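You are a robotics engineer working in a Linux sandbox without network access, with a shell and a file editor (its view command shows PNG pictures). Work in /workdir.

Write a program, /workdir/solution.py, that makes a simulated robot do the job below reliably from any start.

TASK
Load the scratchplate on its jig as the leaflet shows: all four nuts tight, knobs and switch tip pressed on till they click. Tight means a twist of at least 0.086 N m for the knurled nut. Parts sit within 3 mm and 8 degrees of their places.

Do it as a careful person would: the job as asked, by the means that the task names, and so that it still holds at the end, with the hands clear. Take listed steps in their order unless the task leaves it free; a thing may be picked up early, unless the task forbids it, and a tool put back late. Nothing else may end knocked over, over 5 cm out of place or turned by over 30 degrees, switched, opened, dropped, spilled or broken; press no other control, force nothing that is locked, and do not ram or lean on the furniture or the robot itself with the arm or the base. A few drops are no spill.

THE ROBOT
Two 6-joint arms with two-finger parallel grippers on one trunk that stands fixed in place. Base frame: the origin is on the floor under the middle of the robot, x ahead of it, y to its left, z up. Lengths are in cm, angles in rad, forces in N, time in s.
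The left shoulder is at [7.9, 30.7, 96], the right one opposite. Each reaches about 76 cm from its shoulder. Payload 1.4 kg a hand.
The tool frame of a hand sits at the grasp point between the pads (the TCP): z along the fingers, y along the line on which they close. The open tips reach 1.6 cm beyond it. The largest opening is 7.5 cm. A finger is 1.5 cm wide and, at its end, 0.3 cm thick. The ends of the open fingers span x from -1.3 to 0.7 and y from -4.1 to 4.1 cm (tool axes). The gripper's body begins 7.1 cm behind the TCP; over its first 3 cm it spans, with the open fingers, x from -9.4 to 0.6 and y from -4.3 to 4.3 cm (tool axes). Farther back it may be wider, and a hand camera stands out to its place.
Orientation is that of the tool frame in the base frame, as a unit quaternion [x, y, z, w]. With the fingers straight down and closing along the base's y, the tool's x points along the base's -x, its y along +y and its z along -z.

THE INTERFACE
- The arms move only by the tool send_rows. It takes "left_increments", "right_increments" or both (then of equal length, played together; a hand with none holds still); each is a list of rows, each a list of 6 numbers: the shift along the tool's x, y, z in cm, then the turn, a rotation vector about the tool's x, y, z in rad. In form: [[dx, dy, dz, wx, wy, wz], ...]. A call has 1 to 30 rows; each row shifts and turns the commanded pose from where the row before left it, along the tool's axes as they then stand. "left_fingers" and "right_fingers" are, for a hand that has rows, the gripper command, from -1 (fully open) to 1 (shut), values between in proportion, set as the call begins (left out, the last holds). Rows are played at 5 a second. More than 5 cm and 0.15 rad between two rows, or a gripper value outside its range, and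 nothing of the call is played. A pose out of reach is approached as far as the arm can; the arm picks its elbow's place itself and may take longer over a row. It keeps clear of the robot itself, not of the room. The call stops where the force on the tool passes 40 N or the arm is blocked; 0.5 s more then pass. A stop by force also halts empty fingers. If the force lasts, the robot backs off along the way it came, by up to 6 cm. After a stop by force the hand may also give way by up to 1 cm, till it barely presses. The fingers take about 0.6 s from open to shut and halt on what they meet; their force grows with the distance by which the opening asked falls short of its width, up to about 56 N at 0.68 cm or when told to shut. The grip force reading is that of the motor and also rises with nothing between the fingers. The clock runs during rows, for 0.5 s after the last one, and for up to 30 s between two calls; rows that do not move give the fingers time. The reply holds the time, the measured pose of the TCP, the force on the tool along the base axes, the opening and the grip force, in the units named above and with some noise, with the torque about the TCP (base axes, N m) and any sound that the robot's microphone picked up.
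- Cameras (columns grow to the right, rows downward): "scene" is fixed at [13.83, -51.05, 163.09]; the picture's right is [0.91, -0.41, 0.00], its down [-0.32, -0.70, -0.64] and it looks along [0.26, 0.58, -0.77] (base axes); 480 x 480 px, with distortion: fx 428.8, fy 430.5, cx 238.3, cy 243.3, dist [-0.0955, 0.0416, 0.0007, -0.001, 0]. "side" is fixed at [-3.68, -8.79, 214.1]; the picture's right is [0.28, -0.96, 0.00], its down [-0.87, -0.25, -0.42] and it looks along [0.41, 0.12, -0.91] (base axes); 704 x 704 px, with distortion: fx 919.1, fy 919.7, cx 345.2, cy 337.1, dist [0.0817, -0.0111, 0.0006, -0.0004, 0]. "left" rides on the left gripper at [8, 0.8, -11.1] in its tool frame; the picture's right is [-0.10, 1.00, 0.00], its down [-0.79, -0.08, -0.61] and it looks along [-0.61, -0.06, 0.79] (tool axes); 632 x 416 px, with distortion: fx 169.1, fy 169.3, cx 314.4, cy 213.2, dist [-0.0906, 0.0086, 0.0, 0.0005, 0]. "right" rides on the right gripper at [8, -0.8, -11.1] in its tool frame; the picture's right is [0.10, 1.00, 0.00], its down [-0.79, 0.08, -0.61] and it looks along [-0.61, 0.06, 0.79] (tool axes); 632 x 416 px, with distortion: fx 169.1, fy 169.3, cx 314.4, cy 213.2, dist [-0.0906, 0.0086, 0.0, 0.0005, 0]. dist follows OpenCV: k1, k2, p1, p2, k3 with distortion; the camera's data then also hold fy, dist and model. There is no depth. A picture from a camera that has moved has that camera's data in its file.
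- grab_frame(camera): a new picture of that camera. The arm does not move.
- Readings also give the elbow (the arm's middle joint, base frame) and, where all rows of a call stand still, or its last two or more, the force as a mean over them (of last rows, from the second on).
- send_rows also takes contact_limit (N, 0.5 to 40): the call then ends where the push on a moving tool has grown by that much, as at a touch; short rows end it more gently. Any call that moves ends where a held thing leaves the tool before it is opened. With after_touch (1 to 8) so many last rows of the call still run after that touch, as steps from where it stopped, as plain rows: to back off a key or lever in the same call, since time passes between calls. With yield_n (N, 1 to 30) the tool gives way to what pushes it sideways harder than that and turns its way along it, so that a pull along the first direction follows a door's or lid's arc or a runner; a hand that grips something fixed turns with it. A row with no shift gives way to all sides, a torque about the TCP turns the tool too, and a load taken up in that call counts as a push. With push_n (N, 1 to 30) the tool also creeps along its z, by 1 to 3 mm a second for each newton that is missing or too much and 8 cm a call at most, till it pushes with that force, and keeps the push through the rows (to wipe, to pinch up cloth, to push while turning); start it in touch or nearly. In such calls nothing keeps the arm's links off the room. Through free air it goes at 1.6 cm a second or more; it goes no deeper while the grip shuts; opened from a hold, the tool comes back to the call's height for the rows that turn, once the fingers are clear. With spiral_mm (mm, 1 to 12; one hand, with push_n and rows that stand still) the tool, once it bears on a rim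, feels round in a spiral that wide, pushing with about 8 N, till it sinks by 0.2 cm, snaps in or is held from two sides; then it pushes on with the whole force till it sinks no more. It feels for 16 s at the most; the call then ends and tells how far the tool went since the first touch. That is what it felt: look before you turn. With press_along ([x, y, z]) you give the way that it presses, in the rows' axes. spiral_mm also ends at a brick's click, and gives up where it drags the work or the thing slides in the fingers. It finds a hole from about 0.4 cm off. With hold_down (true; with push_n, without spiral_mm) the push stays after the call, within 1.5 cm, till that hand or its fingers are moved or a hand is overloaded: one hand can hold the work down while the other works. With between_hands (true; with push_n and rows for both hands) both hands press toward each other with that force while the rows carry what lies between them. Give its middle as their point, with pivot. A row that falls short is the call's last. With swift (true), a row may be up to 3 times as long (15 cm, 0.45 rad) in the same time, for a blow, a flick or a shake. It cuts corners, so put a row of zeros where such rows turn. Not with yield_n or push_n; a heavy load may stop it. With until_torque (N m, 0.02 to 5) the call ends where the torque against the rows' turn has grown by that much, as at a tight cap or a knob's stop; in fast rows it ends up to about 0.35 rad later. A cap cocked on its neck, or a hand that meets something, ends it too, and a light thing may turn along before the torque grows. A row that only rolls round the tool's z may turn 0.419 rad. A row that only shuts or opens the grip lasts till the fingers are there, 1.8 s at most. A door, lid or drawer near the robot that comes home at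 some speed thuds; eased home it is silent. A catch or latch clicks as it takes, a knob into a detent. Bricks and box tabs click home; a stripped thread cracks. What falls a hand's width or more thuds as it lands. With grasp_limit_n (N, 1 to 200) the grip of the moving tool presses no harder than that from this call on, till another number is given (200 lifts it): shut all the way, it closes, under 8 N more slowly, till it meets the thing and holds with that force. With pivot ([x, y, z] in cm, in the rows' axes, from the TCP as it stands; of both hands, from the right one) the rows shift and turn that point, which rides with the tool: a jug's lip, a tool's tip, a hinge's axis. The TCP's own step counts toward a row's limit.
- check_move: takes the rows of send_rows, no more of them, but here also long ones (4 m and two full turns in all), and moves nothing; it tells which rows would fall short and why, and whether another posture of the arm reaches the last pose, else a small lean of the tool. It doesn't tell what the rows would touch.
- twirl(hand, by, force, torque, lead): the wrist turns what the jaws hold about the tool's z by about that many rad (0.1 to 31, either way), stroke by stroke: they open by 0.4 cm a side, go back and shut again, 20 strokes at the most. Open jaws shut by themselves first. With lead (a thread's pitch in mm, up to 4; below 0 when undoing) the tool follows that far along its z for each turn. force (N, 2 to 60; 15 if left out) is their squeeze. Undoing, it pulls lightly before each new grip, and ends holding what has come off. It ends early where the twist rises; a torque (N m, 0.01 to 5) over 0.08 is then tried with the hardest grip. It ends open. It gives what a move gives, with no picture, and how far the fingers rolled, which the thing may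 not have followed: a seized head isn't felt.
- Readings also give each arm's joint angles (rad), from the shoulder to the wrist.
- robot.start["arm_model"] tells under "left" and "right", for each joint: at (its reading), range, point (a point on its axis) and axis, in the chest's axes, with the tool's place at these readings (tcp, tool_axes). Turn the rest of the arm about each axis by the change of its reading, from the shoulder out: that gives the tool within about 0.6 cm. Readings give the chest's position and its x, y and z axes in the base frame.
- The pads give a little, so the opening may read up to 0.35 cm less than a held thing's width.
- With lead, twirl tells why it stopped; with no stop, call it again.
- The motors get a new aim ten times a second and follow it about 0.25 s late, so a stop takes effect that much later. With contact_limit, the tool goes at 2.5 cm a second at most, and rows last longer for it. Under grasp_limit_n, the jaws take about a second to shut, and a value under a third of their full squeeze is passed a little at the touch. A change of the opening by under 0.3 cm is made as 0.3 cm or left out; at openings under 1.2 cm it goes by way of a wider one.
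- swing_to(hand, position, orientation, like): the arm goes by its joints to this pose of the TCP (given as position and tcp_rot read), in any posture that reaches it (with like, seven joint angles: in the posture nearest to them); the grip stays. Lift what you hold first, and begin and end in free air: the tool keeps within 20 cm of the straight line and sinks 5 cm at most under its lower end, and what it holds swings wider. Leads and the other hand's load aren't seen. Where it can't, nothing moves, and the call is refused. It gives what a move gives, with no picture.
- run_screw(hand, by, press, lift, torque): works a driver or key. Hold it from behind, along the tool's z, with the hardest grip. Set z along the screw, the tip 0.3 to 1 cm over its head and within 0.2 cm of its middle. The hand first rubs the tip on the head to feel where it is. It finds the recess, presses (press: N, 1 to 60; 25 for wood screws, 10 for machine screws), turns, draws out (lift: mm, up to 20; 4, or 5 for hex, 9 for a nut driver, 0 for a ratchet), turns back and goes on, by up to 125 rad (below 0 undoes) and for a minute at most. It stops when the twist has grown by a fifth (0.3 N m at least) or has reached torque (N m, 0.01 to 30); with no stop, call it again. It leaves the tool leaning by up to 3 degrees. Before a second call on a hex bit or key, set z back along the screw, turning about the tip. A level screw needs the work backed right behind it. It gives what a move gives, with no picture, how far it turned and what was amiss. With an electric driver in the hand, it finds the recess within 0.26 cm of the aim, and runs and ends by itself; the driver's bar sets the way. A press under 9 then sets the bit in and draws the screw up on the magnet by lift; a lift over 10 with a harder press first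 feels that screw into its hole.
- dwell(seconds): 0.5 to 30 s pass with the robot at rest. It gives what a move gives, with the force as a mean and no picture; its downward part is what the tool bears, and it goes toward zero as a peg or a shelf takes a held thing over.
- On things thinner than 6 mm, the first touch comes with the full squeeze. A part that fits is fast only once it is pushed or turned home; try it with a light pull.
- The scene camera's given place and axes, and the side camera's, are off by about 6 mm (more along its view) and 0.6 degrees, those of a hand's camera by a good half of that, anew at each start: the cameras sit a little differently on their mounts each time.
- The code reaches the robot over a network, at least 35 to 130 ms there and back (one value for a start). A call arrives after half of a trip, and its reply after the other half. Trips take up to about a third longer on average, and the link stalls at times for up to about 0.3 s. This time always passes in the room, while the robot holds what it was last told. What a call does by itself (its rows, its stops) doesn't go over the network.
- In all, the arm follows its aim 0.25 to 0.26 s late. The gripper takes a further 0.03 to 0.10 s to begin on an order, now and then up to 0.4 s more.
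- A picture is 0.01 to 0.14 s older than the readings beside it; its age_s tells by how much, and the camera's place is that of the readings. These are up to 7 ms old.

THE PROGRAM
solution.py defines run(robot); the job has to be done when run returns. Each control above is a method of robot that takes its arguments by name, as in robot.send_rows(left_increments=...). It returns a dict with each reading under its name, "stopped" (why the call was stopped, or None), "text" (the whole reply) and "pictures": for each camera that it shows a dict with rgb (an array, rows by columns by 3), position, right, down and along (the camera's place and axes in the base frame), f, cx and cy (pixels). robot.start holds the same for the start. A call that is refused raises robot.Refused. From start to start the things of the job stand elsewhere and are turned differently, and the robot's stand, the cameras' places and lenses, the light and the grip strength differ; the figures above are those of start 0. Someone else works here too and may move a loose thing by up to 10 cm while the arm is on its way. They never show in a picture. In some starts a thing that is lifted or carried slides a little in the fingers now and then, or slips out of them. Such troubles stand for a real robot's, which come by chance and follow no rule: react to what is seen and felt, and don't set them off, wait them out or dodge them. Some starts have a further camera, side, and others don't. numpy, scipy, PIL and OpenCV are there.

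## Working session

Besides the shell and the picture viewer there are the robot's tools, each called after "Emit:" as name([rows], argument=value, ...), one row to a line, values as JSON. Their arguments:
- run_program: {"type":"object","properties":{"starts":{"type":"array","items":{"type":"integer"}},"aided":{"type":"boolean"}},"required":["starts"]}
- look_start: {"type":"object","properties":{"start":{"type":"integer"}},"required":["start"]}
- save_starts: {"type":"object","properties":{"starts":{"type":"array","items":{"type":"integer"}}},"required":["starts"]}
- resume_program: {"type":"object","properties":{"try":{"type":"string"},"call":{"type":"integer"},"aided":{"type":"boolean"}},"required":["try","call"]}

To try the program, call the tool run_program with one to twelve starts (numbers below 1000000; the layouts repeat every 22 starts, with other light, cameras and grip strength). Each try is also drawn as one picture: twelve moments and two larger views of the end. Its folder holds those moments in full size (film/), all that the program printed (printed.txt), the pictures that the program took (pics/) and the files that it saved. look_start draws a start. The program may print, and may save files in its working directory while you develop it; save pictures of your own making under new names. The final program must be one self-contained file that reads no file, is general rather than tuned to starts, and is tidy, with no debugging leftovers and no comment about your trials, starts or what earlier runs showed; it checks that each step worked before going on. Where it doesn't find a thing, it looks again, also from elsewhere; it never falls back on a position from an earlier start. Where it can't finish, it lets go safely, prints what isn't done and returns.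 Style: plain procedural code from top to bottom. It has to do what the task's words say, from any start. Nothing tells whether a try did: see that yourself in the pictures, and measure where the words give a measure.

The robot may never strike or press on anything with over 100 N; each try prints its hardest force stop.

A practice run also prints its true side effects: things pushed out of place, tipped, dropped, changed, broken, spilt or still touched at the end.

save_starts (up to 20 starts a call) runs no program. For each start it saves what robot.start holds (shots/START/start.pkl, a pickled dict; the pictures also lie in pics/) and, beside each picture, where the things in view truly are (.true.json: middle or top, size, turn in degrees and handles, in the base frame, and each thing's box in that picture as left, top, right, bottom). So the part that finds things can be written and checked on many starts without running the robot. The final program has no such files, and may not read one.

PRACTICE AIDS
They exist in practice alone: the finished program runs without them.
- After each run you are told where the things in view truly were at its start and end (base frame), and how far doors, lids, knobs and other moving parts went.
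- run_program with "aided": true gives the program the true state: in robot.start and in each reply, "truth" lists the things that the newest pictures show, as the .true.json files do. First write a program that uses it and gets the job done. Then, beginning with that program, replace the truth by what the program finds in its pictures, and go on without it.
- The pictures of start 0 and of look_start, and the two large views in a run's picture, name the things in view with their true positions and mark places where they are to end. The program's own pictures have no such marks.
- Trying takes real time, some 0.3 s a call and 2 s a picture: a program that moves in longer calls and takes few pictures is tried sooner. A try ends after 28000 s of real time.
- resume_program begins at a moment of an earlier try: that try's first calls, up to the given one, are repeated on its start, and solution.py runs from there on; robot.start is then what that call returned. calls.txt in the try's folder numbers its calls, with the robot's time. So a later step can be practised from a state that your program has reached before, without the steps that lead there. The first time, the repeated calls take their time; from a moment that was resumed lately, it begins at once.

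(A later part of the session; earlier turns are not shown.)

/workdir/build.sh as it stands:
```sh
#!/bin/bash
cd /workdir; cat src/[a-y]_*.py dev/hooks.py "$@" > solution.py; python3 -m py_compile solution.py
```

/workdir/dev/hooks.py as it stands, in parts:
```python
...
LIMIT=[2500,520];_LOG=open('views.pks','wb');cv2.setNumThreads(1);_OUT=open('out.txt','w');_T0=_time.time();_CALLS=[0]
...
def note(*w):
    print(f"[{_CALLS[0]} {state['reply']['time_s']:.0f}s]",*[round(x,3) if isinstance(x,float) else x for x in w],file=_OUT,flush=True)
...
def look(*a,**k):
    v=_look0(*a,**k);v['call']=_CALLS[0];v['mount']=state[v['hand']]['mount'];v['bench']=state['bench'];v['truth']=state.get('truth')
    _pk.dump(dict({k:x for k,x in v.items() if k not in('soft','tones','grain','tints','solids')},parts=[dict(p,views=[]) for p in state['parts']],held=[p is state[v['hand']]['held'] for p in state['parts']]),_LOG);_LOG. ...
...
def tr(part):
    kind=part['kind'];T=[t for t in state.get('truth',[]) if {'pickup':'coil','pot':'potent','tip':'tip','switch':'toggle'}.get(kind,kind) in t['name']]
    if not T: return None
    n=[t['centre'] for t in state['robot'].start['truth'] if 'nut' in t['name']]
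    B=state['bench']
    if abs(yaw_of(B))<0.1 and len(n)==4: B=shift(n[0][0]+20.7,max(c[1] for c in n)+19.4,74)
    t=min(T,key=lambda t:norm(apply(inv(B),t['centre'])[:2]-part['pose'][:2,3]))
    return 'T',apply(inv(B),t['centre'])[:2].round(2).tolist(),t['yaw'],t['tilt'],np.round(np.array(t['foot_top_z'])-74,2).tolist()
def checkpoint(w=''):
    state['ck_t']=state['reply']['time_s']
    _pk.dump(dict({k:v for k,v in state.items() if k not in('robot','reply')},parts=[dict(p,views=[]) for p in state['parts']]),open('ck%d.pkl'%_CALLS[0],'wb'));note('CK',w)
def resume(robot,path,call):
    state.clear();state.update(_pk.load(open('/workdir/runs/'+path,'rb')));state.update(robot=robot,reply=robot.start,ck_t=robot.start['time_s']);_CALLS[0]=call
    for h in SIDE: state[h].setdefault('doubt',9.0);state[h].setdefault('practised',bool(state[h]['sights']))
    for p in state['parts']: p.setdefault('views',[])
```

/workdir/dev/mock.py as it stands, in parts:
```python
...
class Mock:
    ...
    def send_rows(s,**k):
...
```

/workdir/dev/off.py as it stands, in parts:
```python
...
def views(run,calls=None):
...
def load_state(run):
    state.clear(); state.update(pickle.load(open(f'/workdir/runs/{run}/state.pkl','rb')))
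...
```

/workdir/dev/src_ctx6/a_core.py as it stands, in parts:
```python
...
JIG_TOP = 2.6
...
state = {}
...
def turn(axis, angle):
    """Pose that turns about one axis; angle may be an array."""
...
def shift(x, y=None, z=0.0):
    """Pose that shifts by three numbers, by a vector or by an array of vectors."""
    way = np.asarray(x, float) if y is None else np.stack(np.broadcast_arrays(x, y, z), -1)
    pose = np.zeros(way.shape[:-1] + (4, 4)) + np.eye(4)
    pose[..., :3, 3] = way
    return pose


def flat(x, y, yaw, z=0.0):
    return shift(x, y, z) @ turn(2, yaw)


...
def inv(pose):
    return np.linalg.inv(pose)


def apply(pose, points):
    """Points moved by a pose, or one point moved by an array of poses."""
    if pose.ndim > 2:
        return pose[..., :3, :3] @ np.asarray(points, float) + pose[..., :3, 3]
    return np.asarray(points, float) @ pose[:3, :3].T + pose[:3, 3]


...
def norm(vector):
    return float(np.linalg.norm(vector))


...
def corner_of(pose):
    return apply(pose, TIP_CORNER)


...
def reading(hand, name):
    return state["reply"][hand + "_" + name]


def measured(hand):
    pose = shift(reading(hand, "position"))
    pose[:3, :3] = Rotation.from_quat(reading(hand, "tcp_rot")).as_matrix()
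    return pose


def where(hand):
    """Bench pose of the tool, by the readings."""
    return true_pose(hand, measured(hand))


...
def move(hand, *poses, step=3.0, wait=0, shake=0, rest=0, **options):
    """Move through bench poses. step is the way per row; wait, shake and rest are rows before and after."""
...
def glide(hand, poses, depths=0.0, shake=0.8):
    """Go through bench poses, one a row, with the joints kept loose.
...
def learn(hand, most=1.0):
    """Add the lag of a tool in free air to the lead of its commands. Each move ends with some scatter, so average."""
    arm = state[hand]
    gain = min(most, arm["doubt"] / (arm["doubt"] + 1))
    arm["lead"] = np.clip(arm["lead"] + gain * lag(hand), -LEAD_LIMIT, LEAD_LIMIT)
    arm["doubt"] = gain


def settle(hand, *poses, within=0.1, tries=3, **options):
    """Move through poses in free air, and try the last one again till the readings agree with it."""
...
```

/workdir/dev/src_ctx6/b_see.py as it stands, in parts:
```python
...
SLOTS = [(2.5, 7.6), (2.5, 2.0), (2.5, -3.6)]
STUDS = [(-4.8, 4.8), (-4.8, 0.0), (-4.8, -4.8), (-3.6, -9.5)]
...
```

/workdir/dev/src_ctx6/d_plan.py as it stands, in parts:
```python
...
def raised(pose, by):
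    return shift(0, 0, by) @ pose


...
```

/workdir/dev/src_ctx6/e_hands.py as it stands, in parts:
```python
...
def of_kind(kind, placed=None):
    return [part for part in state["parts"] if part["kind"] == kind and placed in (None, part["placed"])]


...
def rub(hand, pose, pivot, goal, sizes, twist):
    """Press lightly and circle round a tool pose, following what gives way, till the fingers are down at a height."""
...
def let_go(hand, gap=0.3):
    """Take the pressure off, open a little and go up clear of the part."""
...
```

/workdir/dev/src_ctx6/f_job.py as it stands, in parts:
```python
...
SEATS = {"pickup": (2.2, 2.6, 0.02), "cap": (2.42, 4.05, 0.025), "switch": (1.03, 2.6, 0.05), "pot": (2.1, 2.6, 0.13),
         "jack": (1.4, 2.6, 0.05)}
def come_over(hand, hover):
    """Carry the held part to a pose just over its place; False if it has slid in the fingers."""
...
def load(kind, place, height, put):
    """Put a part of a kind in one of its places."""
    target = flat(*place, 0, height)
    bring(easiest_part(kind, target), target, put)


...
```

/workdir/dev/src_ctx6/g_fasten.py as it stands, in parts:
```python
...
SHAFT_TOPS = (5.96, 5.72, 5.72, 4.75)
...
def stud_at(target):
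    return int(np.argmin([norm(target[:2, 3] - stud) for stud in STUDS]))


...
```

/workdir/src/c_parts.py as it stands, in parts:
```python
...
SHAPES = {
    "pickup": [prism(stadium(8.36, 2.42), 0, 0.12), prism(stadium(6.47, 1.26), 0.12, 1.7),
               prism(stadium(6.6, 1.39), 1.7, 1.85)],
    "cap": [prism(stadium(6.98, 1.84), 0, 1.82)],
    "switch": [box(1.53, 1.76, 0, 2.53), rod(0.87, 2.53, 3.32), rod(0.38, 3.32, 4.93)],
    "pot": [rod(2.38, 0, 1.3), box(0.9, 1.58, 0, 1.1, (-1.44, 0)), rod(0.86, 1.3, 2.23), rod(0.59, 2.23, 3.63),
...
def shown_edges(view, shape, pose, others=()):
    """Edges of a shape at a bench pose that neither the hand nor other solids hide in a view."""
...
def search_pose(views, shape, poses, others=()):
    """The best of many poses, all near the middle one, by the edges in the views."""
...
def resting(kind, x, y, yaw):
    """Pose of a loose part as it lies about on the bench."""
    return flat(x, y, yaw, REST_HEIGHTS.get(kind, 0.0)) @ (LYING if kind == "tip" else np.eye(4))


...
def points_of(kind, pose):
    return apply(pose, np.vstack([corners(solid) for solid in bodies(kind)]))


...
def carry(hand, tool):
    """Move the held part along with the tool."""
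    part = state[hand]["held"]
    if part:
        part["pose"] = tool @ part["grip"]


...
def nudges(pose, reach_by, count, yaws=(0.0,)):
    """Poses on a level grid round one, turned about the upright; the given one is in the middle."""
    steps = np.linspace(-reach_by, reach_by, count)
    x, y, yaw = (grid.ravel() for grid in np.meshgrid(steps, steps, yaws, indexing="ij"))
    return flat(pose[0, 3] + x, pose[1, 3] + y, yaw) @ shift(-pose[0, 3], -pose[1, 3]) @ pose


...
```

View /workdir/v/a.png

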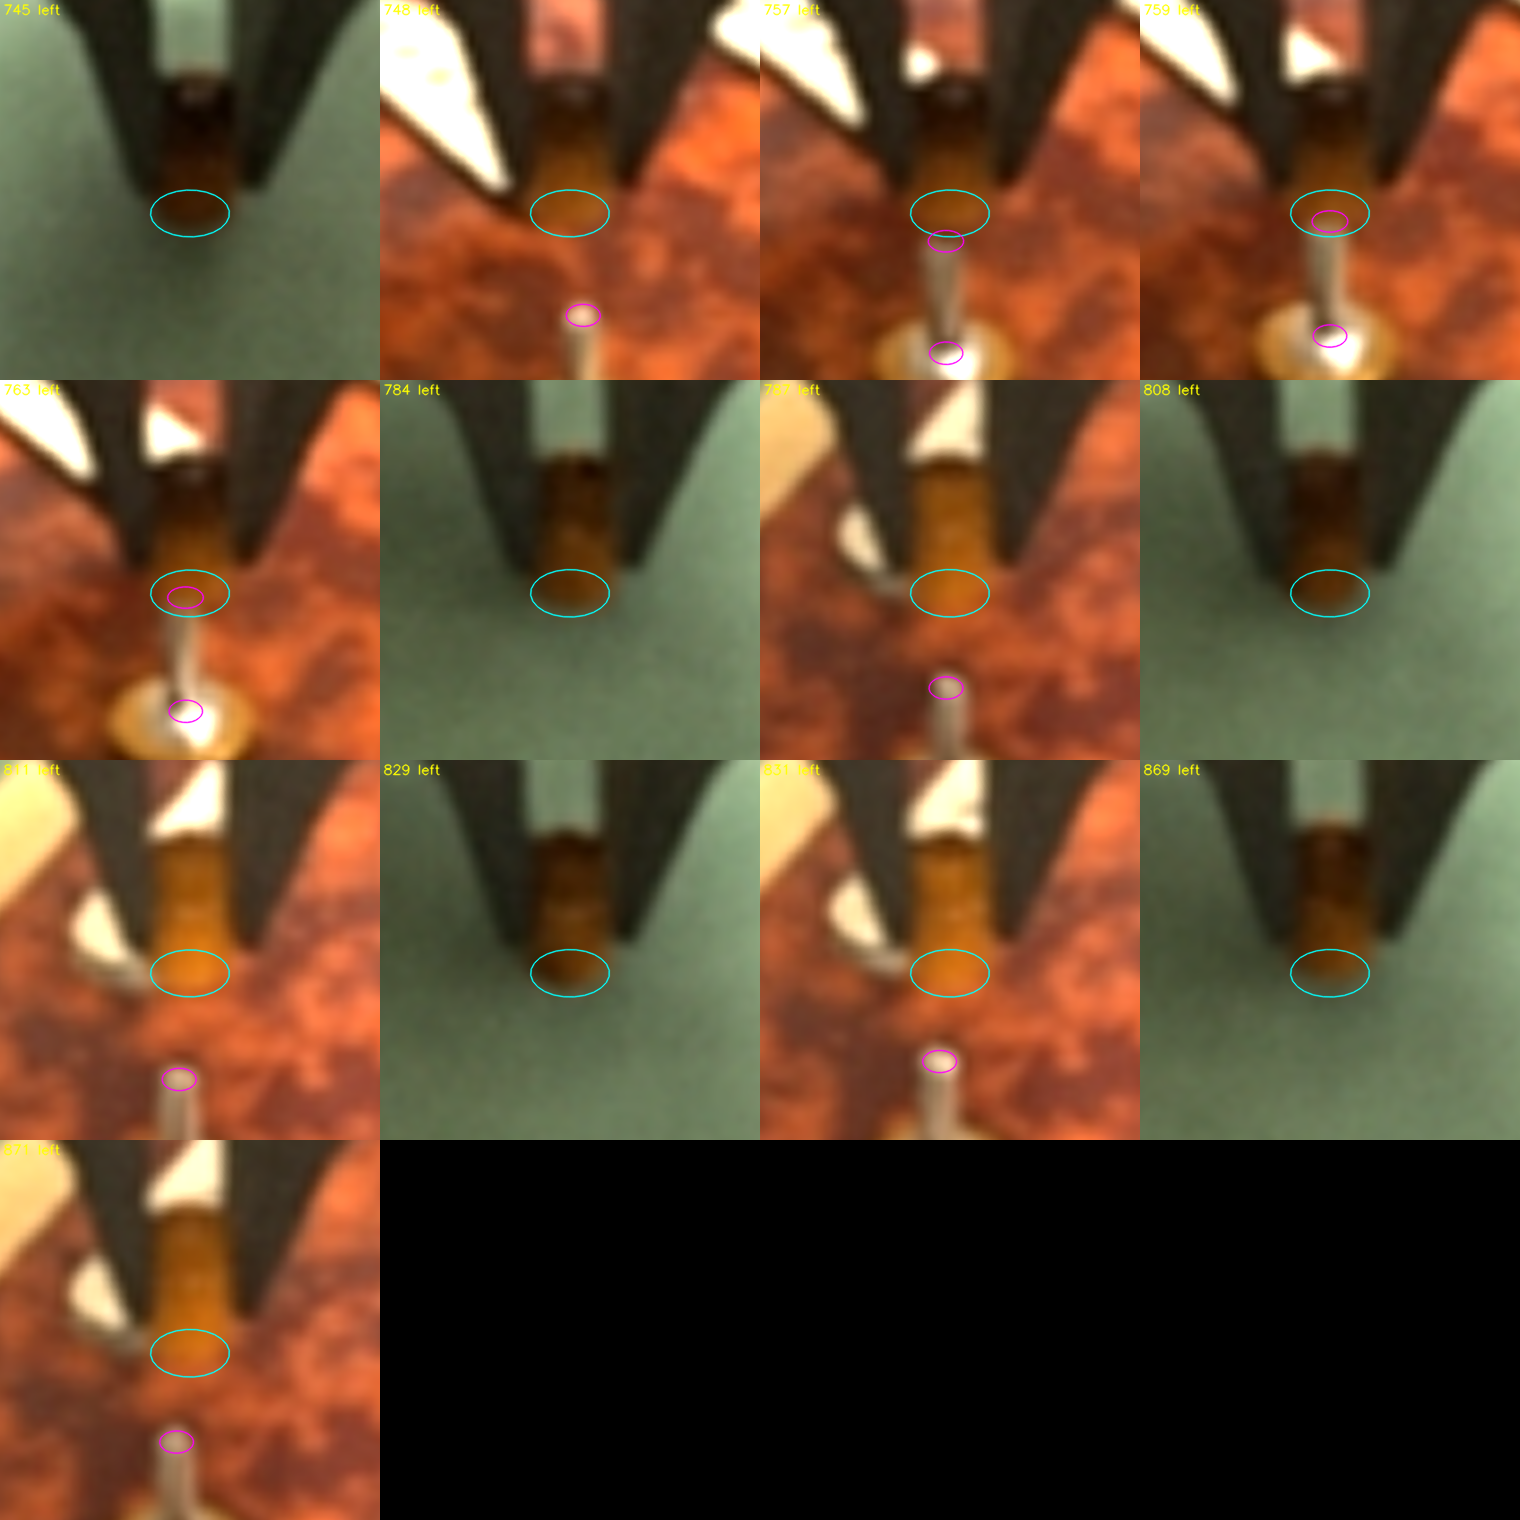

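```bash
cd /workdir; cat > dev/tip35.py <<'E'
_slid=slid
def slid(hand,view):
    return False if state[hand]['held']['kind']=='tip' else _slid(hand,view)
def at(hand,part,target):
    carry(hand,where(hand));return (part['pose'][:3,3]-target[:3,3])
def spiral(hand,n,mm):
    arm=state[hand];down=measured(hand)[:3,:3].T@[0,0,-1.]
    state['reply']=state['robot'].send_rows(**{hand+'_increments':[[0]*6]*5},push_n=n,spiral_mm=mm,press_along=down.tolist())
    arm.update(command=measured(hand),aim=where(hand))
def trial(hand,target):
    part=state[hand]['held'];rim=SHAFT_TOPS[stud_at(target)];on=raised(target,rim-target[2,3])
    come_over(hand,raised(on,0.2))
    G=inv(part['grip'])
    for dx in (-0.2,-0.1,0,0.1,0.2) if part['kind']=='tip' else ():
        for dy in (-0.15,-0.075,0,0.075,0.15):
            P=shift(dx,dy)@on
            move(hand,raised(state[hand]['aim'],0.6),raised(P,0.2)@G,step=0.5,shake=4);a=at(hand,part,on);learn(hand,0.3)
            glide(hand,[raised(P,z)@G for z in (0.1,0,-0.1,-0.1,-0.1)],[0,0,0,0.1,0.2],0.5)
            note('peck',dx,dy,a,at(hand,part,on))
    for off in ((0.2,0),(-0.2,0.1)):
        move(hand,raised(state[hand]['aim'],0.8),step=0.5);P=shift(*off)@on
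        settle(hand,raised(P,0.2)@G,within=0.06,tries=2);look(hand);move(hand,P@G,step=0.2)
        note('rub',off,rub(hand,P@G,P[:2,3],corner_of(P@G)[2]-0.27,(0.1,0.2,0.3,0.4),0),at(hand,part,on));look(hand,steady=False)
    for off,n in (((0.2,0.1),4),((-0.2,-0.1),6),((0,0),12),((0,0),20)):
        if state['heard']: break
        move(hand,raised(state[hand]['aim'],1.2),step=0.5);P=shift(*off)@on
        settle(hand,raised(P,0.2)@G,within=0.06,tries=2);look(hand);move(hand,P@G,step=0.2)
        spiral(hand,n,4);note('spiral',off,n,at(hand,part,on),reading(hand,'ft_force'),reading(hand,'gripper_width'));look(hand,steady=False)
    note('heard',state['heard']);state['heard']=[]
    let_go(hand);part['pose']=target;look(hand);note('end',tr(part))
    return True
def main(robot):
    resume(robot,'011_start35/state.pkl',381);LIMIT[0]=1400
    for p in state['parts']:
        if p['kind']=='nut': p['pose'][2,3]=1.32
        if p['kind']=='pot': p['pose'][2,3]=2.1
    tip=of_kind('tip')[0];tip['pose']=resting('tip',*apply(tip['pose'],(0,0,.75))[:2],np.arctan2(tip['pose'][1,2],tip['pose'][0,2]))
    load('tip',STUDS[0],5.35,trial);checkpoint()
    load('knob',STUDS[1],4.6,trial);checkpoint()
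    load('knob',STUDS[2],4.6,press_on);checkpoint()
E
./build.sh dev/tip35.py
```

```text
(no output)
```

Emit:
resume_program(try="011_start35", call=381, aided=true)

```text
start 35: the program ran to its end; ended at 1300 s after 286 calls; force stops 0; side effects: none; picture: runs/021_start35/film.png
truly, at the start (base frame, cm): single-coil pickup middle [52.6, 36.7, 75.0], turned 174.0 degrees; pickup cap middle [43.4, 37.0, 74.9], turned -143.0 degrees; single-coil pickup middle [50.4, 12.3, 75.0], turned -89.0 degrees; pickup cap middle [49.8, 28.4, 74.9], turned 91.0 degrees; single-coil pickup middle [47.5, 22.1, 75.0], turned 60.0 degrees; pickup cap middle [41.9, 11.0, 74.9], turned -24.0 degrees; toggle switch middle [50.3, 3.9, 76.5], turned 32.0 degrees; potentiometer middle [40.0, 2.9, 75.8], turned 4.0 degrees; potentiometer middle [51.5, -8.7, 75.8], turned 7.0 degrees; output jack middle [54.1, -20.0, 75.5], turned -134.0 degrees; tortoiseshell scratchplate middle [66.6, -7.7, 75.3], turned -88.0 degrees; knurled nut middle [44.1, 3.6, 75.5], turned -90.0 degrees; knurled nut middle [44.1, -0.2, 75.5], turned -90.0 degrees; knurled nut middle [44.1, -4.0, 75.5], turned -90.0 degrees; knurled nut middle [44.1, -7.8, 75.5], turned -90.0 degrees; dome knob middle [39.7, -9.5, 74.9], turned -79.0 degrees
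truly, at the end (base frame, cm): single-coil pickup middle [67.2, 25.0, 77.2], turned 90.0 degrees; pickup cap middle [67.2, 19.4, 77.4], turned 90.0 degrees; single-coil pickup middle [67.2, 30.6, 77.2], turned -90.0 degrees; pickup cap middle [67.2, 30.6, 77.4], turned 90.0 degrees; single-coil pickup middle [67.2, 19.4, 77.2], turned 90.0 degrees; pickup cap middle [67.2, 25.0, 77.4], turned 90.0 degrees; toggle switch middle [59.9, 27.8, 77.5], turned 90.0 degrees; potentiometer middle [59.6, 23.0, 77.9], turned -90.0 degrees; potentiometer middle [59.6, 18.2, 77.9], turned -90.0 degrees; output jack middle [61.1, 13.5, 76.9], turned -90.0 degrees; tortoiseshell scratchplate middle [64.8, 23.3, 77.7], turned -90.0 degrees; knurled nut middle [44.1, 3.6, 75.5], turned -90.0 degrees; knurled nut middle [44.1, -0.2, 75.5], turned -90.0 degrees; knurled nut middle [44.1, -4.0, 75.5], turned -90.0 degrees; knurled nut middle [44.1, -7.8, 75.5], turned -90.0 degrees; dome knob middle [58.7, 23.6, 78.8], turned -116.0 degrees
```

```bash
cd /workdir; cut -c1-330 runs/021_start35/out.txt
```

```text
[387 704s] tip [0, 1] 0.04 [-10.356 -18.787   0.42 ] [0.304 0.953 0.   ] [(1.1544592380523682, np.float64(1.0))]
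[387 704s] plan tip right False -1.775
[391 718s] pick tip right [ 1.262  0.7   -0.   ]
[392 718s]   tip 0.044 [ 0.     0.009 -0.016  0.016 -0.    -0.   ]
[394 722s]   lag [-0.098 -0.026 -0.2   -0.001  0.002  0.005] width 0.8 0.84 42.2 None
[409 749s] tip [0, 2] 0.037 [-17.659  -4.127   0.42 ] [-0.4   -0.917  0.   ] [(0.5721865296363831, np.float64(1.0)), (1.6646968126296997, np.float64(-1.0))]
[409 749s] plan tip left False -0.225
[411 758s] pick tip left [ 1.159  0.6   -0.   ]
[412 758s]   tip 0.089 [ 0.     0.062  0.053  0.007  0.    -0.   ]
[414 762s]   lag [-0.032  0.038 -0.057 -0.001  0.002  0.001] width 0.8 0.84 42.6 None
[429 798s] tip [0, 2] 0.043 [-17.826  -4.152   0.78 ] [0. 0. 1.] [(-1.0225400924682617, np.float64(1.0)), (-0.11490393429994583, np.float64(1.0))]
[429 798s] plan tip left True -0.2
[430 804s] pick tip left [-0.572  0.4    0.   ]
[431 804s]   tip 0.092 [ 0.068 -0.035  0.     0.     0.     0.242]
[433 809s]   lag [-0.183  0.062 -0.069  0.     0.007 -0.002] width 0.8 0.84 42.7 None
[439 817s]   align [ 0.131  0.083  0.212  0.003 -0.004 -0.001] (92, 92)
[442 820s]   align [ 0.006  0.026 -0.     0.001  0.004  0.001] (92, 92)
[444 825s] peck -0.2 -0.15 [-0.261 -0.147  0.269] [-0.187 -0.159 -0.001]
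[446 830s] peck -0.2 -0.075 [-0.216 -0.075  0.232] [-0.217 -0.121 -0.011]
[448 834s] peck -0.2 0 [-0.169  0.029  0.269] [-0.209  0.068 -0.   ]
[450 839s] peck -0.2 0.075 [-0.238  0.112  0.118] [-0.198  0.153  0.022]
[452 844s] peck -0.2 0.15 [-0.246  0.138  0.101] [-0.224  0.181 -0.023]
[454 848s] peck -0.1 -0.15 [-0.134  0.036  0.276] [-0.063 -0.058 -0.193]
[456 852s] peck -0.1 -0.075 [-0.075  0.006  0.218] [-0.11   0.08  -0.184]
[458 857s] peck -0.1 0 [-0.101 -0.036  0.139] [-0.132  0.076 -0.17 ]
[460 862s] peck -0.1 0.075 [-0.085  0.024  0.184] [-0.125  0.081 -0.165]
[462 866s] peck -0.1 0.15 [-0.127  0.225  0.18 ] [-0.082  0.196  0.018]
[464 871s] peck 0 -0.15 [ 0.073 -0.075  0.255] [-0.058 -0.099 -0.176]
[466 875s] peck 0 -0.075 [-0.071  0.032  0.068] [-0.073 -0.065 -0.173]
[468 880s] peck 0 0 [-0.144  0.12   0.092] [-0.062  0.069 -0.186]
[470 884s] peck 0 0.075 [-0.035  0.049  0.089] [-0.082  0.08  -0.186]
[472 889s] peck 0 0.15 [-0.077  0.225  0.22 ] [-0.071  0.155 -0.003]
[474 893s] peck 0.1 -0.15 [-0.011 -0.011  0.127] [ 0.139 -0.078  0.002]
[476 898s] peck 0.1 -0.075 [-0.025  0.059  0.049] [-0.016  0.015 -0.224]
[478 902s] peck 0.1 0 [0.103 0.062 0.285] [ 0.132 -0.003  0.052]
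[480 907s] peck 0.1 0.075 [0.161 0.123 0.241] [0.062 0.194 0.026]
[482 912s] peck 0.1 0.15 [0.041 0.222 0.227] [0.08  0.324 0.017]
[484 916s] peck 0.2 -0.15 [ 0.022 -0.098  0.197] [ 0.113 -0.039  0.036]
[486 920s] peck 0.2 -0.075 [0.177 0.019 0.104] [0.189 0.02  0.011]
[488 925s] peck 0.2 0 [0.104 0.058 0.114] [ 0.149  0.11  -0.004]
[490 930s] peck 0.2 0.075 [0.095 0.166 0.188] [0.127 0.102 0.023]
[492 934s] peck 0.2 0.15 [0.236 0.154 0.303] [ 0.134  0.229 -0.011]
[498 943s]     rub 0.1 0.255 [ 0.04  -0.077  0.015]
[499 946s]     rub 0.2 0.242 [ 0.06  -0.037  0.022]
[500 950s]     rub 0.3 0.216 [ 0.129 -0.086  0.029]
[501 953s]     rub 0.4 0.221 [ 0.159 -0.086  0.005]
[501 953s] rub (0.2, 0) False [ 0.429  0.095 -0.05 ]
[508 962s]     rub 0.1 0.261 [ 0.041 -0.044  0.014]
[509 966s]     rub 0.2 0.28 [ 0.08  -0.064 -0.014]
[510 969s]     rub 0.3 0.304 [ 0.07  -0.033 -0.013]
[511 972s]     rub 0.4 0.301 [ 0.07  -0.063  0.011]
[511 972s] rub (-0.2, 0.1) False [0.119 0.176 0.031]
[517 976s]   TEXT send_rows the left tool went since the first touch: [-0.03, -0.01, 0.01]
[517 994s] spiral (0.2, 0.1) 4 [ 0.184  0.083 -0.093] [3.9, 0.1, 7.4] 0.8
[524 1000s]   TEXT send_rows the left tool went since the first touch: [0.02, 0.05, -0.02]
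[524 1017s] spiral (-0.2, -0.1) 6 [-0.354 -0.545 -0.029] [-4.4, 0.8, 7.3] 0.8
[531 1022s]   TEXT send_rows the left tool went since the first touch: [0.02, 0.02, 0.0]
[531 1040s] spiral (0, 0) 12 [ 0.275 -0.325 -0.779] [3.3, -2.3, 11.0] 0.8
[538 1046s]   TEXT send_rows the left tool went since the first touch: [0.12, -0.01, -0.65] | stopped in row 5 (left hand): it sank and bears again, or is held from two sides; the commanded pose is now the measured one
[538 1050s] spiral (0, 0) 20 [ 0.486  0.758 -2.21 ] [1.2, -1.0, 3.7] 0.8
[539 1050s] heard []
[544 1056s] end None
[544 1056s] CK 
[544 1056s] plan knob left True -0.2
[546 1066s] pick knob left [ 0.   0.4 -0. ]
[547 1066s]   fit 0.586 0.784 [ 0.064  0.083  0.    -0.     0.     0.   ] (96, 112)
[549 1070s]   lag [ 0.002 -0.053  0.143  0.002 -0.003 -0.001] width 1.76 1.9 41.0 ('T', [-25.1, -32.5], -79.0, 0, [0.0, 1.8])
[550 1070s]   held 0.412 [-0.083  0.004 -0.117  0.002 -0.003 -0.003] (84, 100)
[553 1077s]   slid? 0.394 0.396 [ 0.375 -0.    -0.45   0.    -0.3    0.   ] [-4.754 -0.047  6.981] ('T', [-4.9, -0.1], -79.0, 0, [7.0, 8.8])
[555 1079s]   align [-0.023 -0.033 -0.01  -0.002  0.002 -0.002] (92, 95)
[561 1088s]     rub 0.1 -0.001 [ 0.243 -0.048  0.283]
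[561 1088s] rub (0.2, 0) True [ 0.041  0.049 -0.274]
[568 1097s]     rub 0.1 0.257 [0.099 0.019 0.015]
[569 1100s]     rub 0.2 0.271 [ 0.159  0.029 -0.007]
[570 1103s]     rub 0.3 0.257 [0.139 0.05  0.018]
[571 1107s]     rub 0.4 0.247 [0.198 0.06  0.015]
[571 1107s] rub (-0.2, 0.1) False [-0.005  0.041 -0.024]
[578 1112s]   TEXT send_rows the left tool went since the first touch: [-0.23, -0.21, -1.02] | stopped in row 5 (left hand): it sank and bears again, or is held from two sides; the commanded pose is now the measured one
[578 1126s] spiral (0.2, 0.1) 4 [ 0.075 -0.076 -0.959] [-1.0, 0.0, 1.9] 1.76
[585 1131s]   TEXT send_rows the left tool went since the first touch: [0.06, -0.03, -0.03]
[585 1149s] spiral (-0.2, -0.1) 6 [-0.437 -0.241 -0.146] [2.7, -0.2, 8.1] 1.76
[592 1154s]   TEXT send_rows the left tool went since the first touch: [0.06, 0.03, -0.03]
[592 1171s] spiral (0, 0) 12 [-0.335  0.166 -0.095] [4.0, -0.6, 11.8] 1.76
[599 1177s]   TEXT send_rows the left tool went since the first touch: [0.04, 0.03, -0.03]
[599 1193s] spiral (0, 0) 20 [-0.403  0.182  0.006] [2.9, -0.1, 8.1] 1.76
[600 1193s] heard []
[605 1199s] end ('T', [-6.1, 0.5], -116.0, 89, [3.4, 6.1])
[605 1199s] CK 
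[605 1199s] plan knob left True -0.44
[607 1206s] pick knob left [-1.309  0.7    0.   ]
[608 1206s]   fit 0.615 0.887 [-0.022 -0.181  0.    -0.    -0.    -0.   ] (0, 0)
[610 1210s]   lag [ 0.053 -0.064 -0.053 -0.006 -0.004  0.001] width 1.79 1.9 40.6 ('T', [-6.1, 0.5], -116.0, 89, [3.4, 6.1])
[611 1210s]   held 0.536 [ 0.021 -0.02   0.053 -0.006 -0.003  0.002] (0, 0)
[614 1217s]   slid? 0.44 0.471 [ 0.225  0.     0.    -0.    -0.15   0.   ] [-4.914 -4.753  6.862] ('T', [-6.1, 0.5], -116.0, 89, [3.4, 6.1])
[617 1221s]   align [ 0.04   0.06   0.231  0.004 -0.004 -0.002] (62, 62)
[620 1224s]   align [ 0.033  0.043  0.206 -0.    -0.003 -0.004] (61, 61)
[622 1227s]   first [-0.013 -0.071  1.135 -0.009  0.002  0.001] (61, 61) ('T', [-6.1, 0.5], -116.0, 89, [3.4, 6.1])
[624 1232s]     rub 0.07 0.317 [ 0.063  0.083 -0.042]
[625 1235s]     rub 0.14 0.345 [ 0.073  0.103 -0.024]
[626 1235s]   rubbed [ 0.049 -0.092  1.155 -0.003  0.008 -0.002] (61, 61) ('T', [-6.1, 0.5], -116.0, 89, [3.4, 6.1])
[628 1236s]   slid? 0.416 0.438 [ 0.075  0.     0.    -0.    -0.15   0.   ] [-4.855 -4.853  6.022] ('T', [-6.1, 0.5], -116.0, 89, [3.4, 6.1])
[631 1240s]   align [ 0.161 -0.015  0.095 -0.    -0.001  0.002] (61, 61)
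[633 1242s]   align [ 0.013  0.014  0.035  0.004  0.004 -0.   ] (61, 61)
[635 1245s]   first [ 0.031 -0.184  1.139 -0.014 -0.004  0.001] (61, 61) ('T', [-6.1, 0.5], -116.0, 89, [3.4, 6.1])
[637 1250s]     rub 0.08 0.304 [ 0.061  0.057 -0.028]
[638 1253s]     rub 0.15 0.314 [ 0.081  0.057 -0.004]
[639 1257s]     rub 0.22 0.316 [0.14  0.097 0.008]
[640 1260s]     rub 0.15 0.135 [0.111 0.037 0.189]
[641 1260s]   rubbed [-0.029 -0.092  0.972 -0.008  0.01  -0.006] (61, 61) ('T', [-6.1, 0.6], -116.0, 89, [3.4, 6.1])
[643 1261s]   slid? 0.428 0.454 [ 0.075  0.     0.    -0.    -0.15   0.   ] [-4.918 -4.826  5.846] ('T', [-6.1, 0.6], -116.0, 89, [3.4, 6.1])
[646 1265s]   align [ 0.064  0.099  0.083  0.003 -0.001  0.001] (61, 61)
[648 1267s]   align [ 0.037  0.015 -0.038  0.001 -0.002  0.   ] (61, 61)
[650 1270s]   first [ 0.014 -0.188  1.125 -0.017 -0.004  0.004] (61, 61) ('T', [-6.1, 0.5], -116.0, 89, [3.4, 6.1])
[652 1274s]     rub 0.1 0.333 [ 0.109  0.097 -0.055]
[653 1278s]     rub 0.2 0.334 [0.129 0.037 0.009]
[654 1281s]     rub 0.3 -0.036 [ 0.178 -0.072  0.381]
[655 1281s]   rubbed [-0.082 -0.054  0.735  0.002  0.006 -0.007] (62, 62) ('T', [-6.1, 0.6], -116.0, 89, [3.4, 6.1])
[657 1285s]   down [-0.035 -0.088  0.047 -0.007  0.001 -0.002] (60, 60) ('T', [-6.1, 0.6], -116.0, 89, [3.4, 6.1])
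[658 1287s]     press 5 [0.095 0.074 0.067] [-1.0, -0.2, 4.7]
[659 1288s]     press 8 [0.095 0.094 0.187] [-5.3, 0.1, 5.9]
[660 1290s]     press 11 [0.135 0.244 0.267] [-0.2, 0.2, 8.8]
[661 1292s]     press 14 [0.145 0.224 0.327] [3.9, -0.5, 12.5]
[662 1292s]   TEXT send_rows heard: snap
[662 1294s]     press 17 [0.205 0.264 0.487] [1.3, 0.7, 13.2]
[667 1300s]   pressed on ('T', [-6.1, 0.6], -116.0, 89, [3.4, 6.1])
[667 1300s] CK 
[667 1300s] real 712.85 cpu 12.346 rss 151
```

```bash
cd /workdir; grep -n -i "plate\|laid" runs/011_start35/out.txt | cut -c1-200 | tail -12; echo; sed -n '/plan plate/,$p' runs/019_start42/out.txt | cut -c1-200 | head -50; for r in runs/019_*; do echo $r; awk '/pick /{k=$4} /  first/{n[k]++; z=$0; sub(/.*first \[ */,"",z); split(z,a," "); printf "%s(%.2f,%.2f,%.2f) ",k,a[1],a[2],a[3]} /rubbed/{printf "R "} END{print ""}' $r/out.txt | cut -c1-700; done
```

```text
105:[323 586s] plan plate right False -2.456
106:[328 599s] pick plate right [ 0.037  0.8   -0.   ] fit 0.615 0.477 [ 0.098 -0.237 -0.    -0.    -0.     0.007] (60, 74)
110:[339 618s] plan plate left True -1.453
111:[344 632s] pick plate left [-0.15  0.9   0.  ] fit 0.613 0.335 [-0.022  0.448  0.    -0.    -0.     0.006] (39, 63)
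114:[351 646s]   plate 0.655 [-0.107 -0.148  2.088  0.002  0.002 -0.004] (133, 144) ('T', [-0.1, 0.1], -90.0, 0, [6.5, 6.9])
115:[355 652s]   plate 0.666 [-0.044  0.043  1.678  0.001  0.004 -0.001] (116, 129) ('T', [0.0, 0.3], -90.0, 1, [6.1, 6.5])
116:[359 659s]   plate 0.692 [ 0.014 -0.025  1.643  0.003 -0.    -0.001] (119, 130) ('T', [0.0, 0.2], -90.0, 0, [6.0, 6.5])
117:[363 666s]   plate 0.619 [ 0.066  0.014  0.152  0.    -0.003 -0.002] (61, 63) ('T', [0.0, 0.2], -90.0, 0, [4.6, 4.9])
118:[367 673s]   plate 0.601 [-0.045  0.028  0.25   0.003  0.    -0.001] (59, 70) ('T', [-0.1, 0.3], -90.0, 0, [4.6, 5.1])
120:[381 692s]   laid [[ 1.     0.007 -0.003 -0.115]

[596 1109s] plan plate left True -0.86
[598 1116s] pick plate left [-0.007  0.85  -0.   ]
[599 1116s]   fit 0.627 0.416 [ 0.106  0.042  0.     0.    -0.    -0.001] (57, 73)
[601 1121s]   lag [-0.124  0.091 -0.119 -0.002  0.005 -0.004] width 3.52 3.68 38.8 ('T', [-1.9, -31.3], -91.0, 0, [1.2, 1.5])
[602 1121s]   held 0.679 [ 0.178  0.004 -0.131 -0.001  0.008 -0.002] (57, 70)
[606 1131s]   plate 0.679 [-0.132  0.014  2.865  0.001  0.003 -0.001] 0.139 4.593 (105, 107) ('T', [-0.1, 0.3], -90.0, 0, [6.2, 6.7])
[609 1136s]   plate 0.677 [-0.033  0.086  2.519  0.003 -0.002  0.001] 0.091 4.594 (87, 96) ('T', [0.0, 0.3], -90.0, 0, [5.9, 6.3])
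[611 1139s]   plate 0.672 [ 0.063 -0.178  1.912 -0.002 -0.    -0.002] 0.183 4.593 (60, 66) ('T', [0.1, 0.1], -90.0, 0, [5.3, 5.7])
[613 1143s]   plate 0.624 [ 0.177  0.094  1.052 -0.001 -0.006  0.003] 0.207 4.589 (49, 58) ('T', [0.2, 0.4], -90.0, 0, [4.5, 4.8])
[620 1155s]   laid 0.579 [ 0.173  0.074  0.88  -0.004  0.025 -0.003] 1.02 ('T', [0.2, 0.4], -90.0, 1, [4.2, 4.8])
[623 1167s]     rub 0.06 0.696 [0.217 0.054 0.175]
[624 1171s]     rub 0.12 0.595 [ 0.187 -0.039  0.103]
[627 1175s]   laid 0.659 [ 0.147 -0.054  0.684  0.028  0.049 -0.02 ] 1.051 ('T', [0.2, 0.2], -91.0, 4, [3.3, 5.3])
[630 1184s]     rub 0.1 0.725 [0.1   0.034 0.043]
[631 1188s]     rub 0.17 0.654 [ 0.101 -0.009  0.073]
[632 1191s]     rub 0.24 0.665 [ 0.158 -0.004 -0.009]
[633 1195s]     rub 0.12 0.684 [ 0.031 -0.009 -0.017]
[636 1199s]   laid 0.655 [ 0.168 -0.078  0.718  0.008  0.071 -0.013] 1.096 ('T', [0.2, 0.2], -90.0, 5, [3.5, 5.2])
[639 1208s]     rub 0.06 0.672 [0.211 0.034 0.094]
[640 1212s]     rub 0.12 0.612 [ 0.242 -0.008  0.063]
[643 1216s]   laid 0.704 [ 0.211 -0.061  0.68   0.028  0.061 -0.027] 1.103 ('T', [0.2, 0.2], -91.0, 4, [3.4, 5.3])
[646 1226s]     rub 0.1 0.521 [0.094 0.008 0.118]
[647 1229s]     rub 0.17 0.48 [0.105 0.045 0.041]
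[648 1233s]     rub 0.24 0.502 [ 0.172 -0.07  -0.02 ]
[649 1237s]     rub 0.12 0.5 [ 0.035 -0.025  0.003]
[652 1241s]   laid 0.715 [ 0.206 -0.058  0.684  0.028  0.062 -0.027] 1.111 ('T', [0.2, 0.2], -91.0, 4, [3.4, 5.3])
[656 1253s]     rub 0.06 0.399 [0.061 0.011 0.104]
[657 1256s]     rub 0.12 0.397 [0.012 0.026 0.002]
[660 1260s]   laid 0.682 [ 0.261 -0.072  0.714  0.003  0.081 -0.015] 1.112 ('T', [0.3, 0.2], -91.0, 5, [3.5, 5.2])
[664 1272s]     rub 0.1 0.337 [ 0.171 -0.12   0.1  ]
[665 1276s]     rub 0.17 0.334 [ 0.031 -0.075  0.004]
[666 1279s]     rub 0.24 0.345 [ 0.02  -0.154 -0.011]
[667 1283s]     rub 0.12 0.324 [-0.009 -0.095  0.021]
[671 1289s]   laid 0.728 [ 0.249 -0.06   0.719  0.001  0.083 -0.014] 1.117 ('T', [0.3, 0.2], -90.0, 5, [3.5, 5.2])
[675 1300s]     rub 0.06 0.665 [-0.07  -0.024  0.155]
[676 1304s]     rub 0.12 0.663 [-0.05   0.073  0.001]
[679 1308s]   laid 0.736 [ 0.266 -0.053  0.714  0.     0.078 -0.011] 1.092 ('T', [0.3, 0.2], -90.0, 4, [3.6, 5.1])
[682 1317s]     rub 0.1 0.653 [ 0.277 -0.074  0.158]
[683 1321s]     rub 0.17 0.45 [ 0.238 -0.108  0.205]
[684 1325s]     rub 0.24 0.411 [ 0.245 -0.042  0.042]
[685 1328s]     rub 0.12 0.409 [0.127 0.001 0.003]
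[688 1334s] real 2726.138
runs/019_start0
pickup(0.01,0.01,0.08) pickup(-0.59,-0.04,0.56) R pickup(0.11,-0.04,0.23) R pickup(-0.51,-0.07,0.53) R pickup(-0.06,0.01,0.03) pickup(-0.59,-0.03,0.60) R pickup(-0.76,-0.03,0.56) R pickup(-0.59,-0.03,0.54) R pickup(-0.04,0.00,0.11) pickup(-0.67,-0.03,0.60) R pickup(-0.55,-0.06,0.60) R pickup(-0.58,-0.06,0.58) R 
runs/019_start18

runs/019_start23

runs/019_start26

runs/019_start27
pickup(-0.02,0.01,0.04) pickup(0.12,-0.03,0.29) R pickup(-0.67,0.02,0.59) R pickup(-0.32,-0.12,0.66) R 
runs/019_start28
pickup(0.42,-0.04,0.34) R pickup(0.69,-0.02,0.62) R pickup(0.67,0.01,0.64) R pickup(0.70,-0.03,0.60) R pickup(0.11,-0.00,0.06) pickup(0.07,-0.03,-0.03) pickup(0.71,0.00,0.57) R pickup(0.67,-0.01,0.54) R pickup(0.47,0.00,0.52) R 
runs/019_start3
pickup(0.06,0.01,0.03) pickup(0.10,-0.01,0.52) R pickup(0.12,-0.01,0.51) R pickup(0.10,-0.00,0.50) R pickup(0.04,-0.05,-0.01) pickup(-0.01,0.01,0.52) R pickup(-0.10,0.03,0.27) R pickup(0.00,0.01,0.49) R pickup(0.04,-0.03,-0.04) pickup(0.10,0.03,0.47) R pickup(-0.03,0.01,0.45) R pickup(0.20,-0.05,0.44) 
runs/019_start30
pickup(0.06,-0.01,0.02) pickup(0.03,0.06,0.48) R pickup(-0.01,0.07,0.45) R pickup(-0.04,0.06,0.42) R pickup(-0.07,0.02,0.23) R pickup(-0.05,0.02,0.23) R pickup(-0.07,0.02,0.20) R pickup(-0.01,0.05,0.47) R pickup(0.01,0.03,0.46) R pickup(0.01,0.04,0.44) R pickup(-0.01,-0.19,0.36) R pickup(-0.03,0.01,0.29) R pickup(-0.04,0.01,0.29) 
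runs/019_start31

runs/019_start34
pickup(-0.19,0.01,0.04) pickup(0.12,-0.03,0.05) pickup(0.12,-0.05,0.15) R pickup(0.89,0.04,0.55) R pickup(0.57,0.02,0.55) R pickup(0.58,0.02,0.55) R pickup(0.08,-0.03,0.04) pickup(0.66,-0.01,0.49) R pickup(0.52,0.04,0.48) R pickup(0.61,0.03,0.45) R pickup(0.10,-0.01,0.05) pickup(0.74,-0.02,0.62) R pickup(0.66,-0.02,0.62) R 
runs/019_start38

runs/019_start42
pickup(0.07,-0.00,0.16) R pickup(-0.08,0.02,0.05) pickup(-0.02,0.01,0.05) cap(-0.12,-0.05,1.03) cap(0.62,-0.08,1.77) R cap(-0.00,0.07,1.15) cap(0.47,0.05,1.67) R cap(0.04,0.05,1.60) R cap(-0.06,0.05,0.99) cap(0.43,0.01,1.72) R cap(-0.07,0.02,1.03) cap(0.47,0.05,1.86) R cap(0.49,-0.09,1.84) R cap(0.54,-0.03,1.82) R cap(0.60,-0.00,1.77) R cap(-0.13,0.01,0.97) pot(0.13,-0.00,0.45) R pot(0.19,0.02,0.45) R pot(-0.03,0.09,0.44) R pot(0.07,0.05,0.51) R pot(0.10,-0.07,0.49) R pot(0.12,0.08,0.49) R pot(0.09,-0.06,0.43) R jack(0.20,0.14,0.76) switch(0.00,-0.03,1.16) 
```

```bash
cd /workdir; cat > dev/s1.py <<'E'
exec(open('/workdir/dev/off.py').read())
import re
def test(view,kind,target,others,lower=0.0):
    target=raised(target,-lower)
    rows=shown_edges(view,SHAPES[kind],target,others)
    rows=rows[(apply(target,rows[:,0])[:,2]>JIG_TOP+0.5-lower)&(rows[:,1,2]==0)]
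    size=abs(points_of(kind,np.eye(4))).max(0)
    seated=search_pose([view],rows,nudges(target,0.08,5))[1]
    poses=[target@shift(0,0,lift)@turn(axis,share*min(lift/size[1-axis],0.3)) for lift in (0.35,0.45,0.6,0.9,1.2,1.6) for axis,share in ((0,0),(0,-1),(0,1),(1,-1),(1,1)) if lift<SEATS[kind][1]-target[2,3]+0.1-lower]
    found,c=max((search_pose([view],rows,nudges(p,0.08,5)) for p in poses),key=lambda f:f[1])
    prof=[search_pose([view],rows,nudges(raised(target,z),0.04,3))[1] for z in np.arange(-0.2,0.51,0.1)]
    return seated,c,found[2,3]-target[2,3],len(rows),np.array(prof).round(2)
for run in sorted(glob.glob('runs/019_*')):
    txt=open(run+'/out.txt').read();calls={};k=None
    for l in txt.split('\n'):
        if ' pick ' in l: k=l.split()[3]
        if 'sits?' in l: calls[int(l[1:].split()[0])]=(k,l)
    if not calls or not os.path.exists(run+'/state.pkl'): continue
    load_state(run[5:]);print(run)
    for v in views(run[5:],calls)[:9 if '42' not in run else 99]:
        k,l=calls[v['call']];c=corner_of(v['tool'])
        places=SLOTS if k in('pickup','cap') else STUDS
        T=flat(*min(places,key=lambda p:norm(c[:2]-p)*0+abs(c[1]-p[1])),0,SEATS[k][0])
        a=test(v,k,T,[]);b=test(v,k,T,[],0.4)
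        print(' ',v['call'],k,'%.2f %.2f z%.2f n%d'%a[:4],a[4],'| neg %.2f %.2f'%b[:2],l.split("'T',")[-1][-22:])
E
python3 dev/s1.py
```

```text
runs/019_start0
  68 pickup 0.60 0.54 z0.35 n80 [0.5  0.55 0.59 0.6  0.59 0.55 0.51 0.47] | neg 0.42 0.60  -90.0, 0, [2.2, 4.1])
  150 pickup 0.57 0.53 z0.35 n81 [0.47 0.52 0.56 0.58 0.57 0.54 0.5  0.46] | neg 0.40 0.58  -90.0, 0, [2.2, 4.1])
  227 pickup 0.55 0.52 z0.35 n81 [0.45 0.51 0.55 0.56 0.55 0.52 0.49 0.44] | neg 0.38 0.56  -90.0, 0, [2.2, 4.1])
runs/019_start27
  65 pickup 0.53 0.47 z0.35 n64 [0.41 0.47 0.52 0.53 0.52 0.48 0.45 0.41] | neg 0.35 0.53 , 90.0, 0, [2.2, 4.1])
runs/019_start28
  67 pickup 0.55 0.49 z0.35 n68 [0.43 0.49 0.54 0.57 0.56 0.51 0.45 0.39] | neg 0.33 0.56  -89.0, 0, [2.2, 4.1])
  164 pickup 0.55 0.49 z0.35 n67 [0.45 0.5  0.54 0.57 0.56 0.51 0.44 0.39] | neg 0.37 0.57  -90.0, 0, [2.2, 4.1])
  202 pickup 0.59 0.51 z0.35 n84 [0.5  0.55 0.58 0.6  0.58 0.53 0.48 0.43] | neg 0.40 0.60  -90.0, 0, [2.2, 4.1])
runs/019_start3
  62 pickup 0.52 0.51 z0.35 n63 [0.4  0.46 0.51 0.53 0.52 0.51 0.46 0.4 ] | neg 0.36 0.53  -90.0, 0, [2.2, 4.1])
  143 pickup 0.54 0.54 z0.35 n64 [0.39 0.46 0.51 0.55 0.55 0.54 0.49 0.43] | neg 0.36 0.56  -90.0, 0, [2.2, 4.1])
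  241 pickup 0.57 0.53 z0.35 n64 [0.48 0.53 0.56 0.56 0.56 0.51 0.45 0.41] | neg 0.40 0.57  -90.0, 0, [2.2, 4.1])
runs/019_start30
  65 pickup 0.62 0.61 z0.35 n80 [0.57 0.6  0.62 0.63 0.62 0.61 0.57 0.53] | neg 0.51 0.62  -90.0, 0, [2.2, 4.1])
  116 pickup 0.61 0.58 z0.35 n80 [0.58 0.6  0.61 0.61 0.6  0.57 0.53 0.49] | neg 0.52 0.61  -91.0, 0, [2.2, 4.1])
  165 pickup 0.58 0.56 z0.35 n80 [0.5  0.55 0.57 0.58 0.58 0.57 0.53 0.48] | neg 0.44 0.58  -91.0, 0, [2.2, 4.1])
  245 pickup 0.64 0.62 z0.35 n80 [0.58 0.61 0.63 0.63 0.63 0.62 0.58 0.53] | neg 0.53 0.64  -90.0, 0, [2.2, 4.1])
runs/019_start34
  59 pickup 0.60 0.42 z0.35 n87 [0.43 0.54 0.58 0.58 0.54 0.46 0.35 0.22] | neg 0.32 0.60 , 90.0, 0, [2.2, 4.1])
  78 pickup 0.58 0.47 z0.35 n87 [0.39 0.49 0.57 0.59 0.57 0.51 0.41 0.29] | neg 0.34 0.60  -90.0, 0, [2.2, 4.1])
  121 pickup 0.59 0.53 z0.35 n86 [0.44 0.53 0.58 0.61 0.6  0.56 0.49 0.4 ] | neg 0.34 0.61 , 90.0, 0, [2.2, 4.1])
  208 pickup 0.57 0.49 z0.35 n86 [0.39 0.48 0.55 0.58 0.57 0.52 0.44 0.35] | neg 0.33 0.58 , 90.0, 0, [2.2, 4.1])
  300 pickup 0.56 0.52 z0.35 n86 [0.41 0.48 0.55 0.59 0.59 0.54 0.48 0.39] | neg 0.34 0.58 , 90.0, 0, [2.2, 4.1])
runs/019_start42
  69 pickup 0.60 0.47 z0.35 n87 [0.42 0.52 0.59 0.61 0.59 0.51 0.4  0.3 ] | neg 0.31 0.61  -89.0, 0, [2.2, 4.1])
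  94 pickup 0.59 0.44 z0.35 n86 [0.42 0.52 0.59 0.6  0.57 0.48 0.37 0.28] | neg 0.29 0.60  -90.0, 0, [2.2, 4.1])
  131 pickup 0.59 0.43 z0.35 n87 [0.41 0.52 0.59 0.58 0.53 0.43 0.34 0.26] | neg 0.26 0.59  -90.0, 0, [2.2, 4.1])
  151 cap 0.44 0.35 z0.90 n54 [0.3  0.36 0.43 0.44 0.4  0.33 0.24 0.15] | neg 0.30 0.45  -90.0, 0, [2.4, 4.3])
  187 cap 0.40 0.25 z0.35 n54 [0.32 0.37 0.4  0.39 0.35 0.27 0.19 0.11] | neg 0.29 0.40  -90.0, 0, [2.4, 4.3])
  280 cap 0.41 0.40 z0.90 n54 [0.26 0.32 0.38 0.39 0.35 0.28 0.21 0.13] | neg 0.30 0.41  -90.0, 0, [2.4, 4.3])
  300 cap 0.38 0.35 z1.20 n54 [0.33 0.35 0.38 0.4  0.38 0.32 0.25 0.16] | neg 0.26 0.40  -90.0, 0, [2.4, 4.3])
  354 cap 0.41 0.32 z1.60 n54 [0.28 0.34 0.39 0.4  0.35 0.26 0.2  0.15] | neg 0.30 0.41  -90.0, 0, [2.4, 4.3])
  405 cap 0.45 0.35 z1.20 n54 [0.31 0.37 0.43 0.43 0.36 0.26 0.18 0.09] | neg 0.31 0.44  -90.0, 0, [2.4, 4.3])
  509 pot 0.18 0.20 z0.35 n80 [0.11 0.13 0.16 0.19 0.2  0.2  0.17 0.12] | neg 0.15 0.21  -93.0, 0, [2.1, 5.8])
  555 pot 0.22 0.21 z0.35 n79 [0.13 0.18 0.21 0.22 0.22 0.21 0.18 0.13] | neg 0.19 0.22  -89.0, 0, [2.1, 5.8])
  575 jack 0.35 0.25 z0.90 n41 [0.14 0.24 0.33 0.35 0.29 0.16 0.17 0.18] | neg -0.03 0.36 , 88.0, 0, [1.4, 4.5])
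  596 switch 0.15 0.13 z0.35 n53 [ 0.11  0.13  0.15  0.15  0.16  0.13  0.04 -0.04] | neg 0.05 0.19  -90.0, 0, [1.0, 6.0])
```

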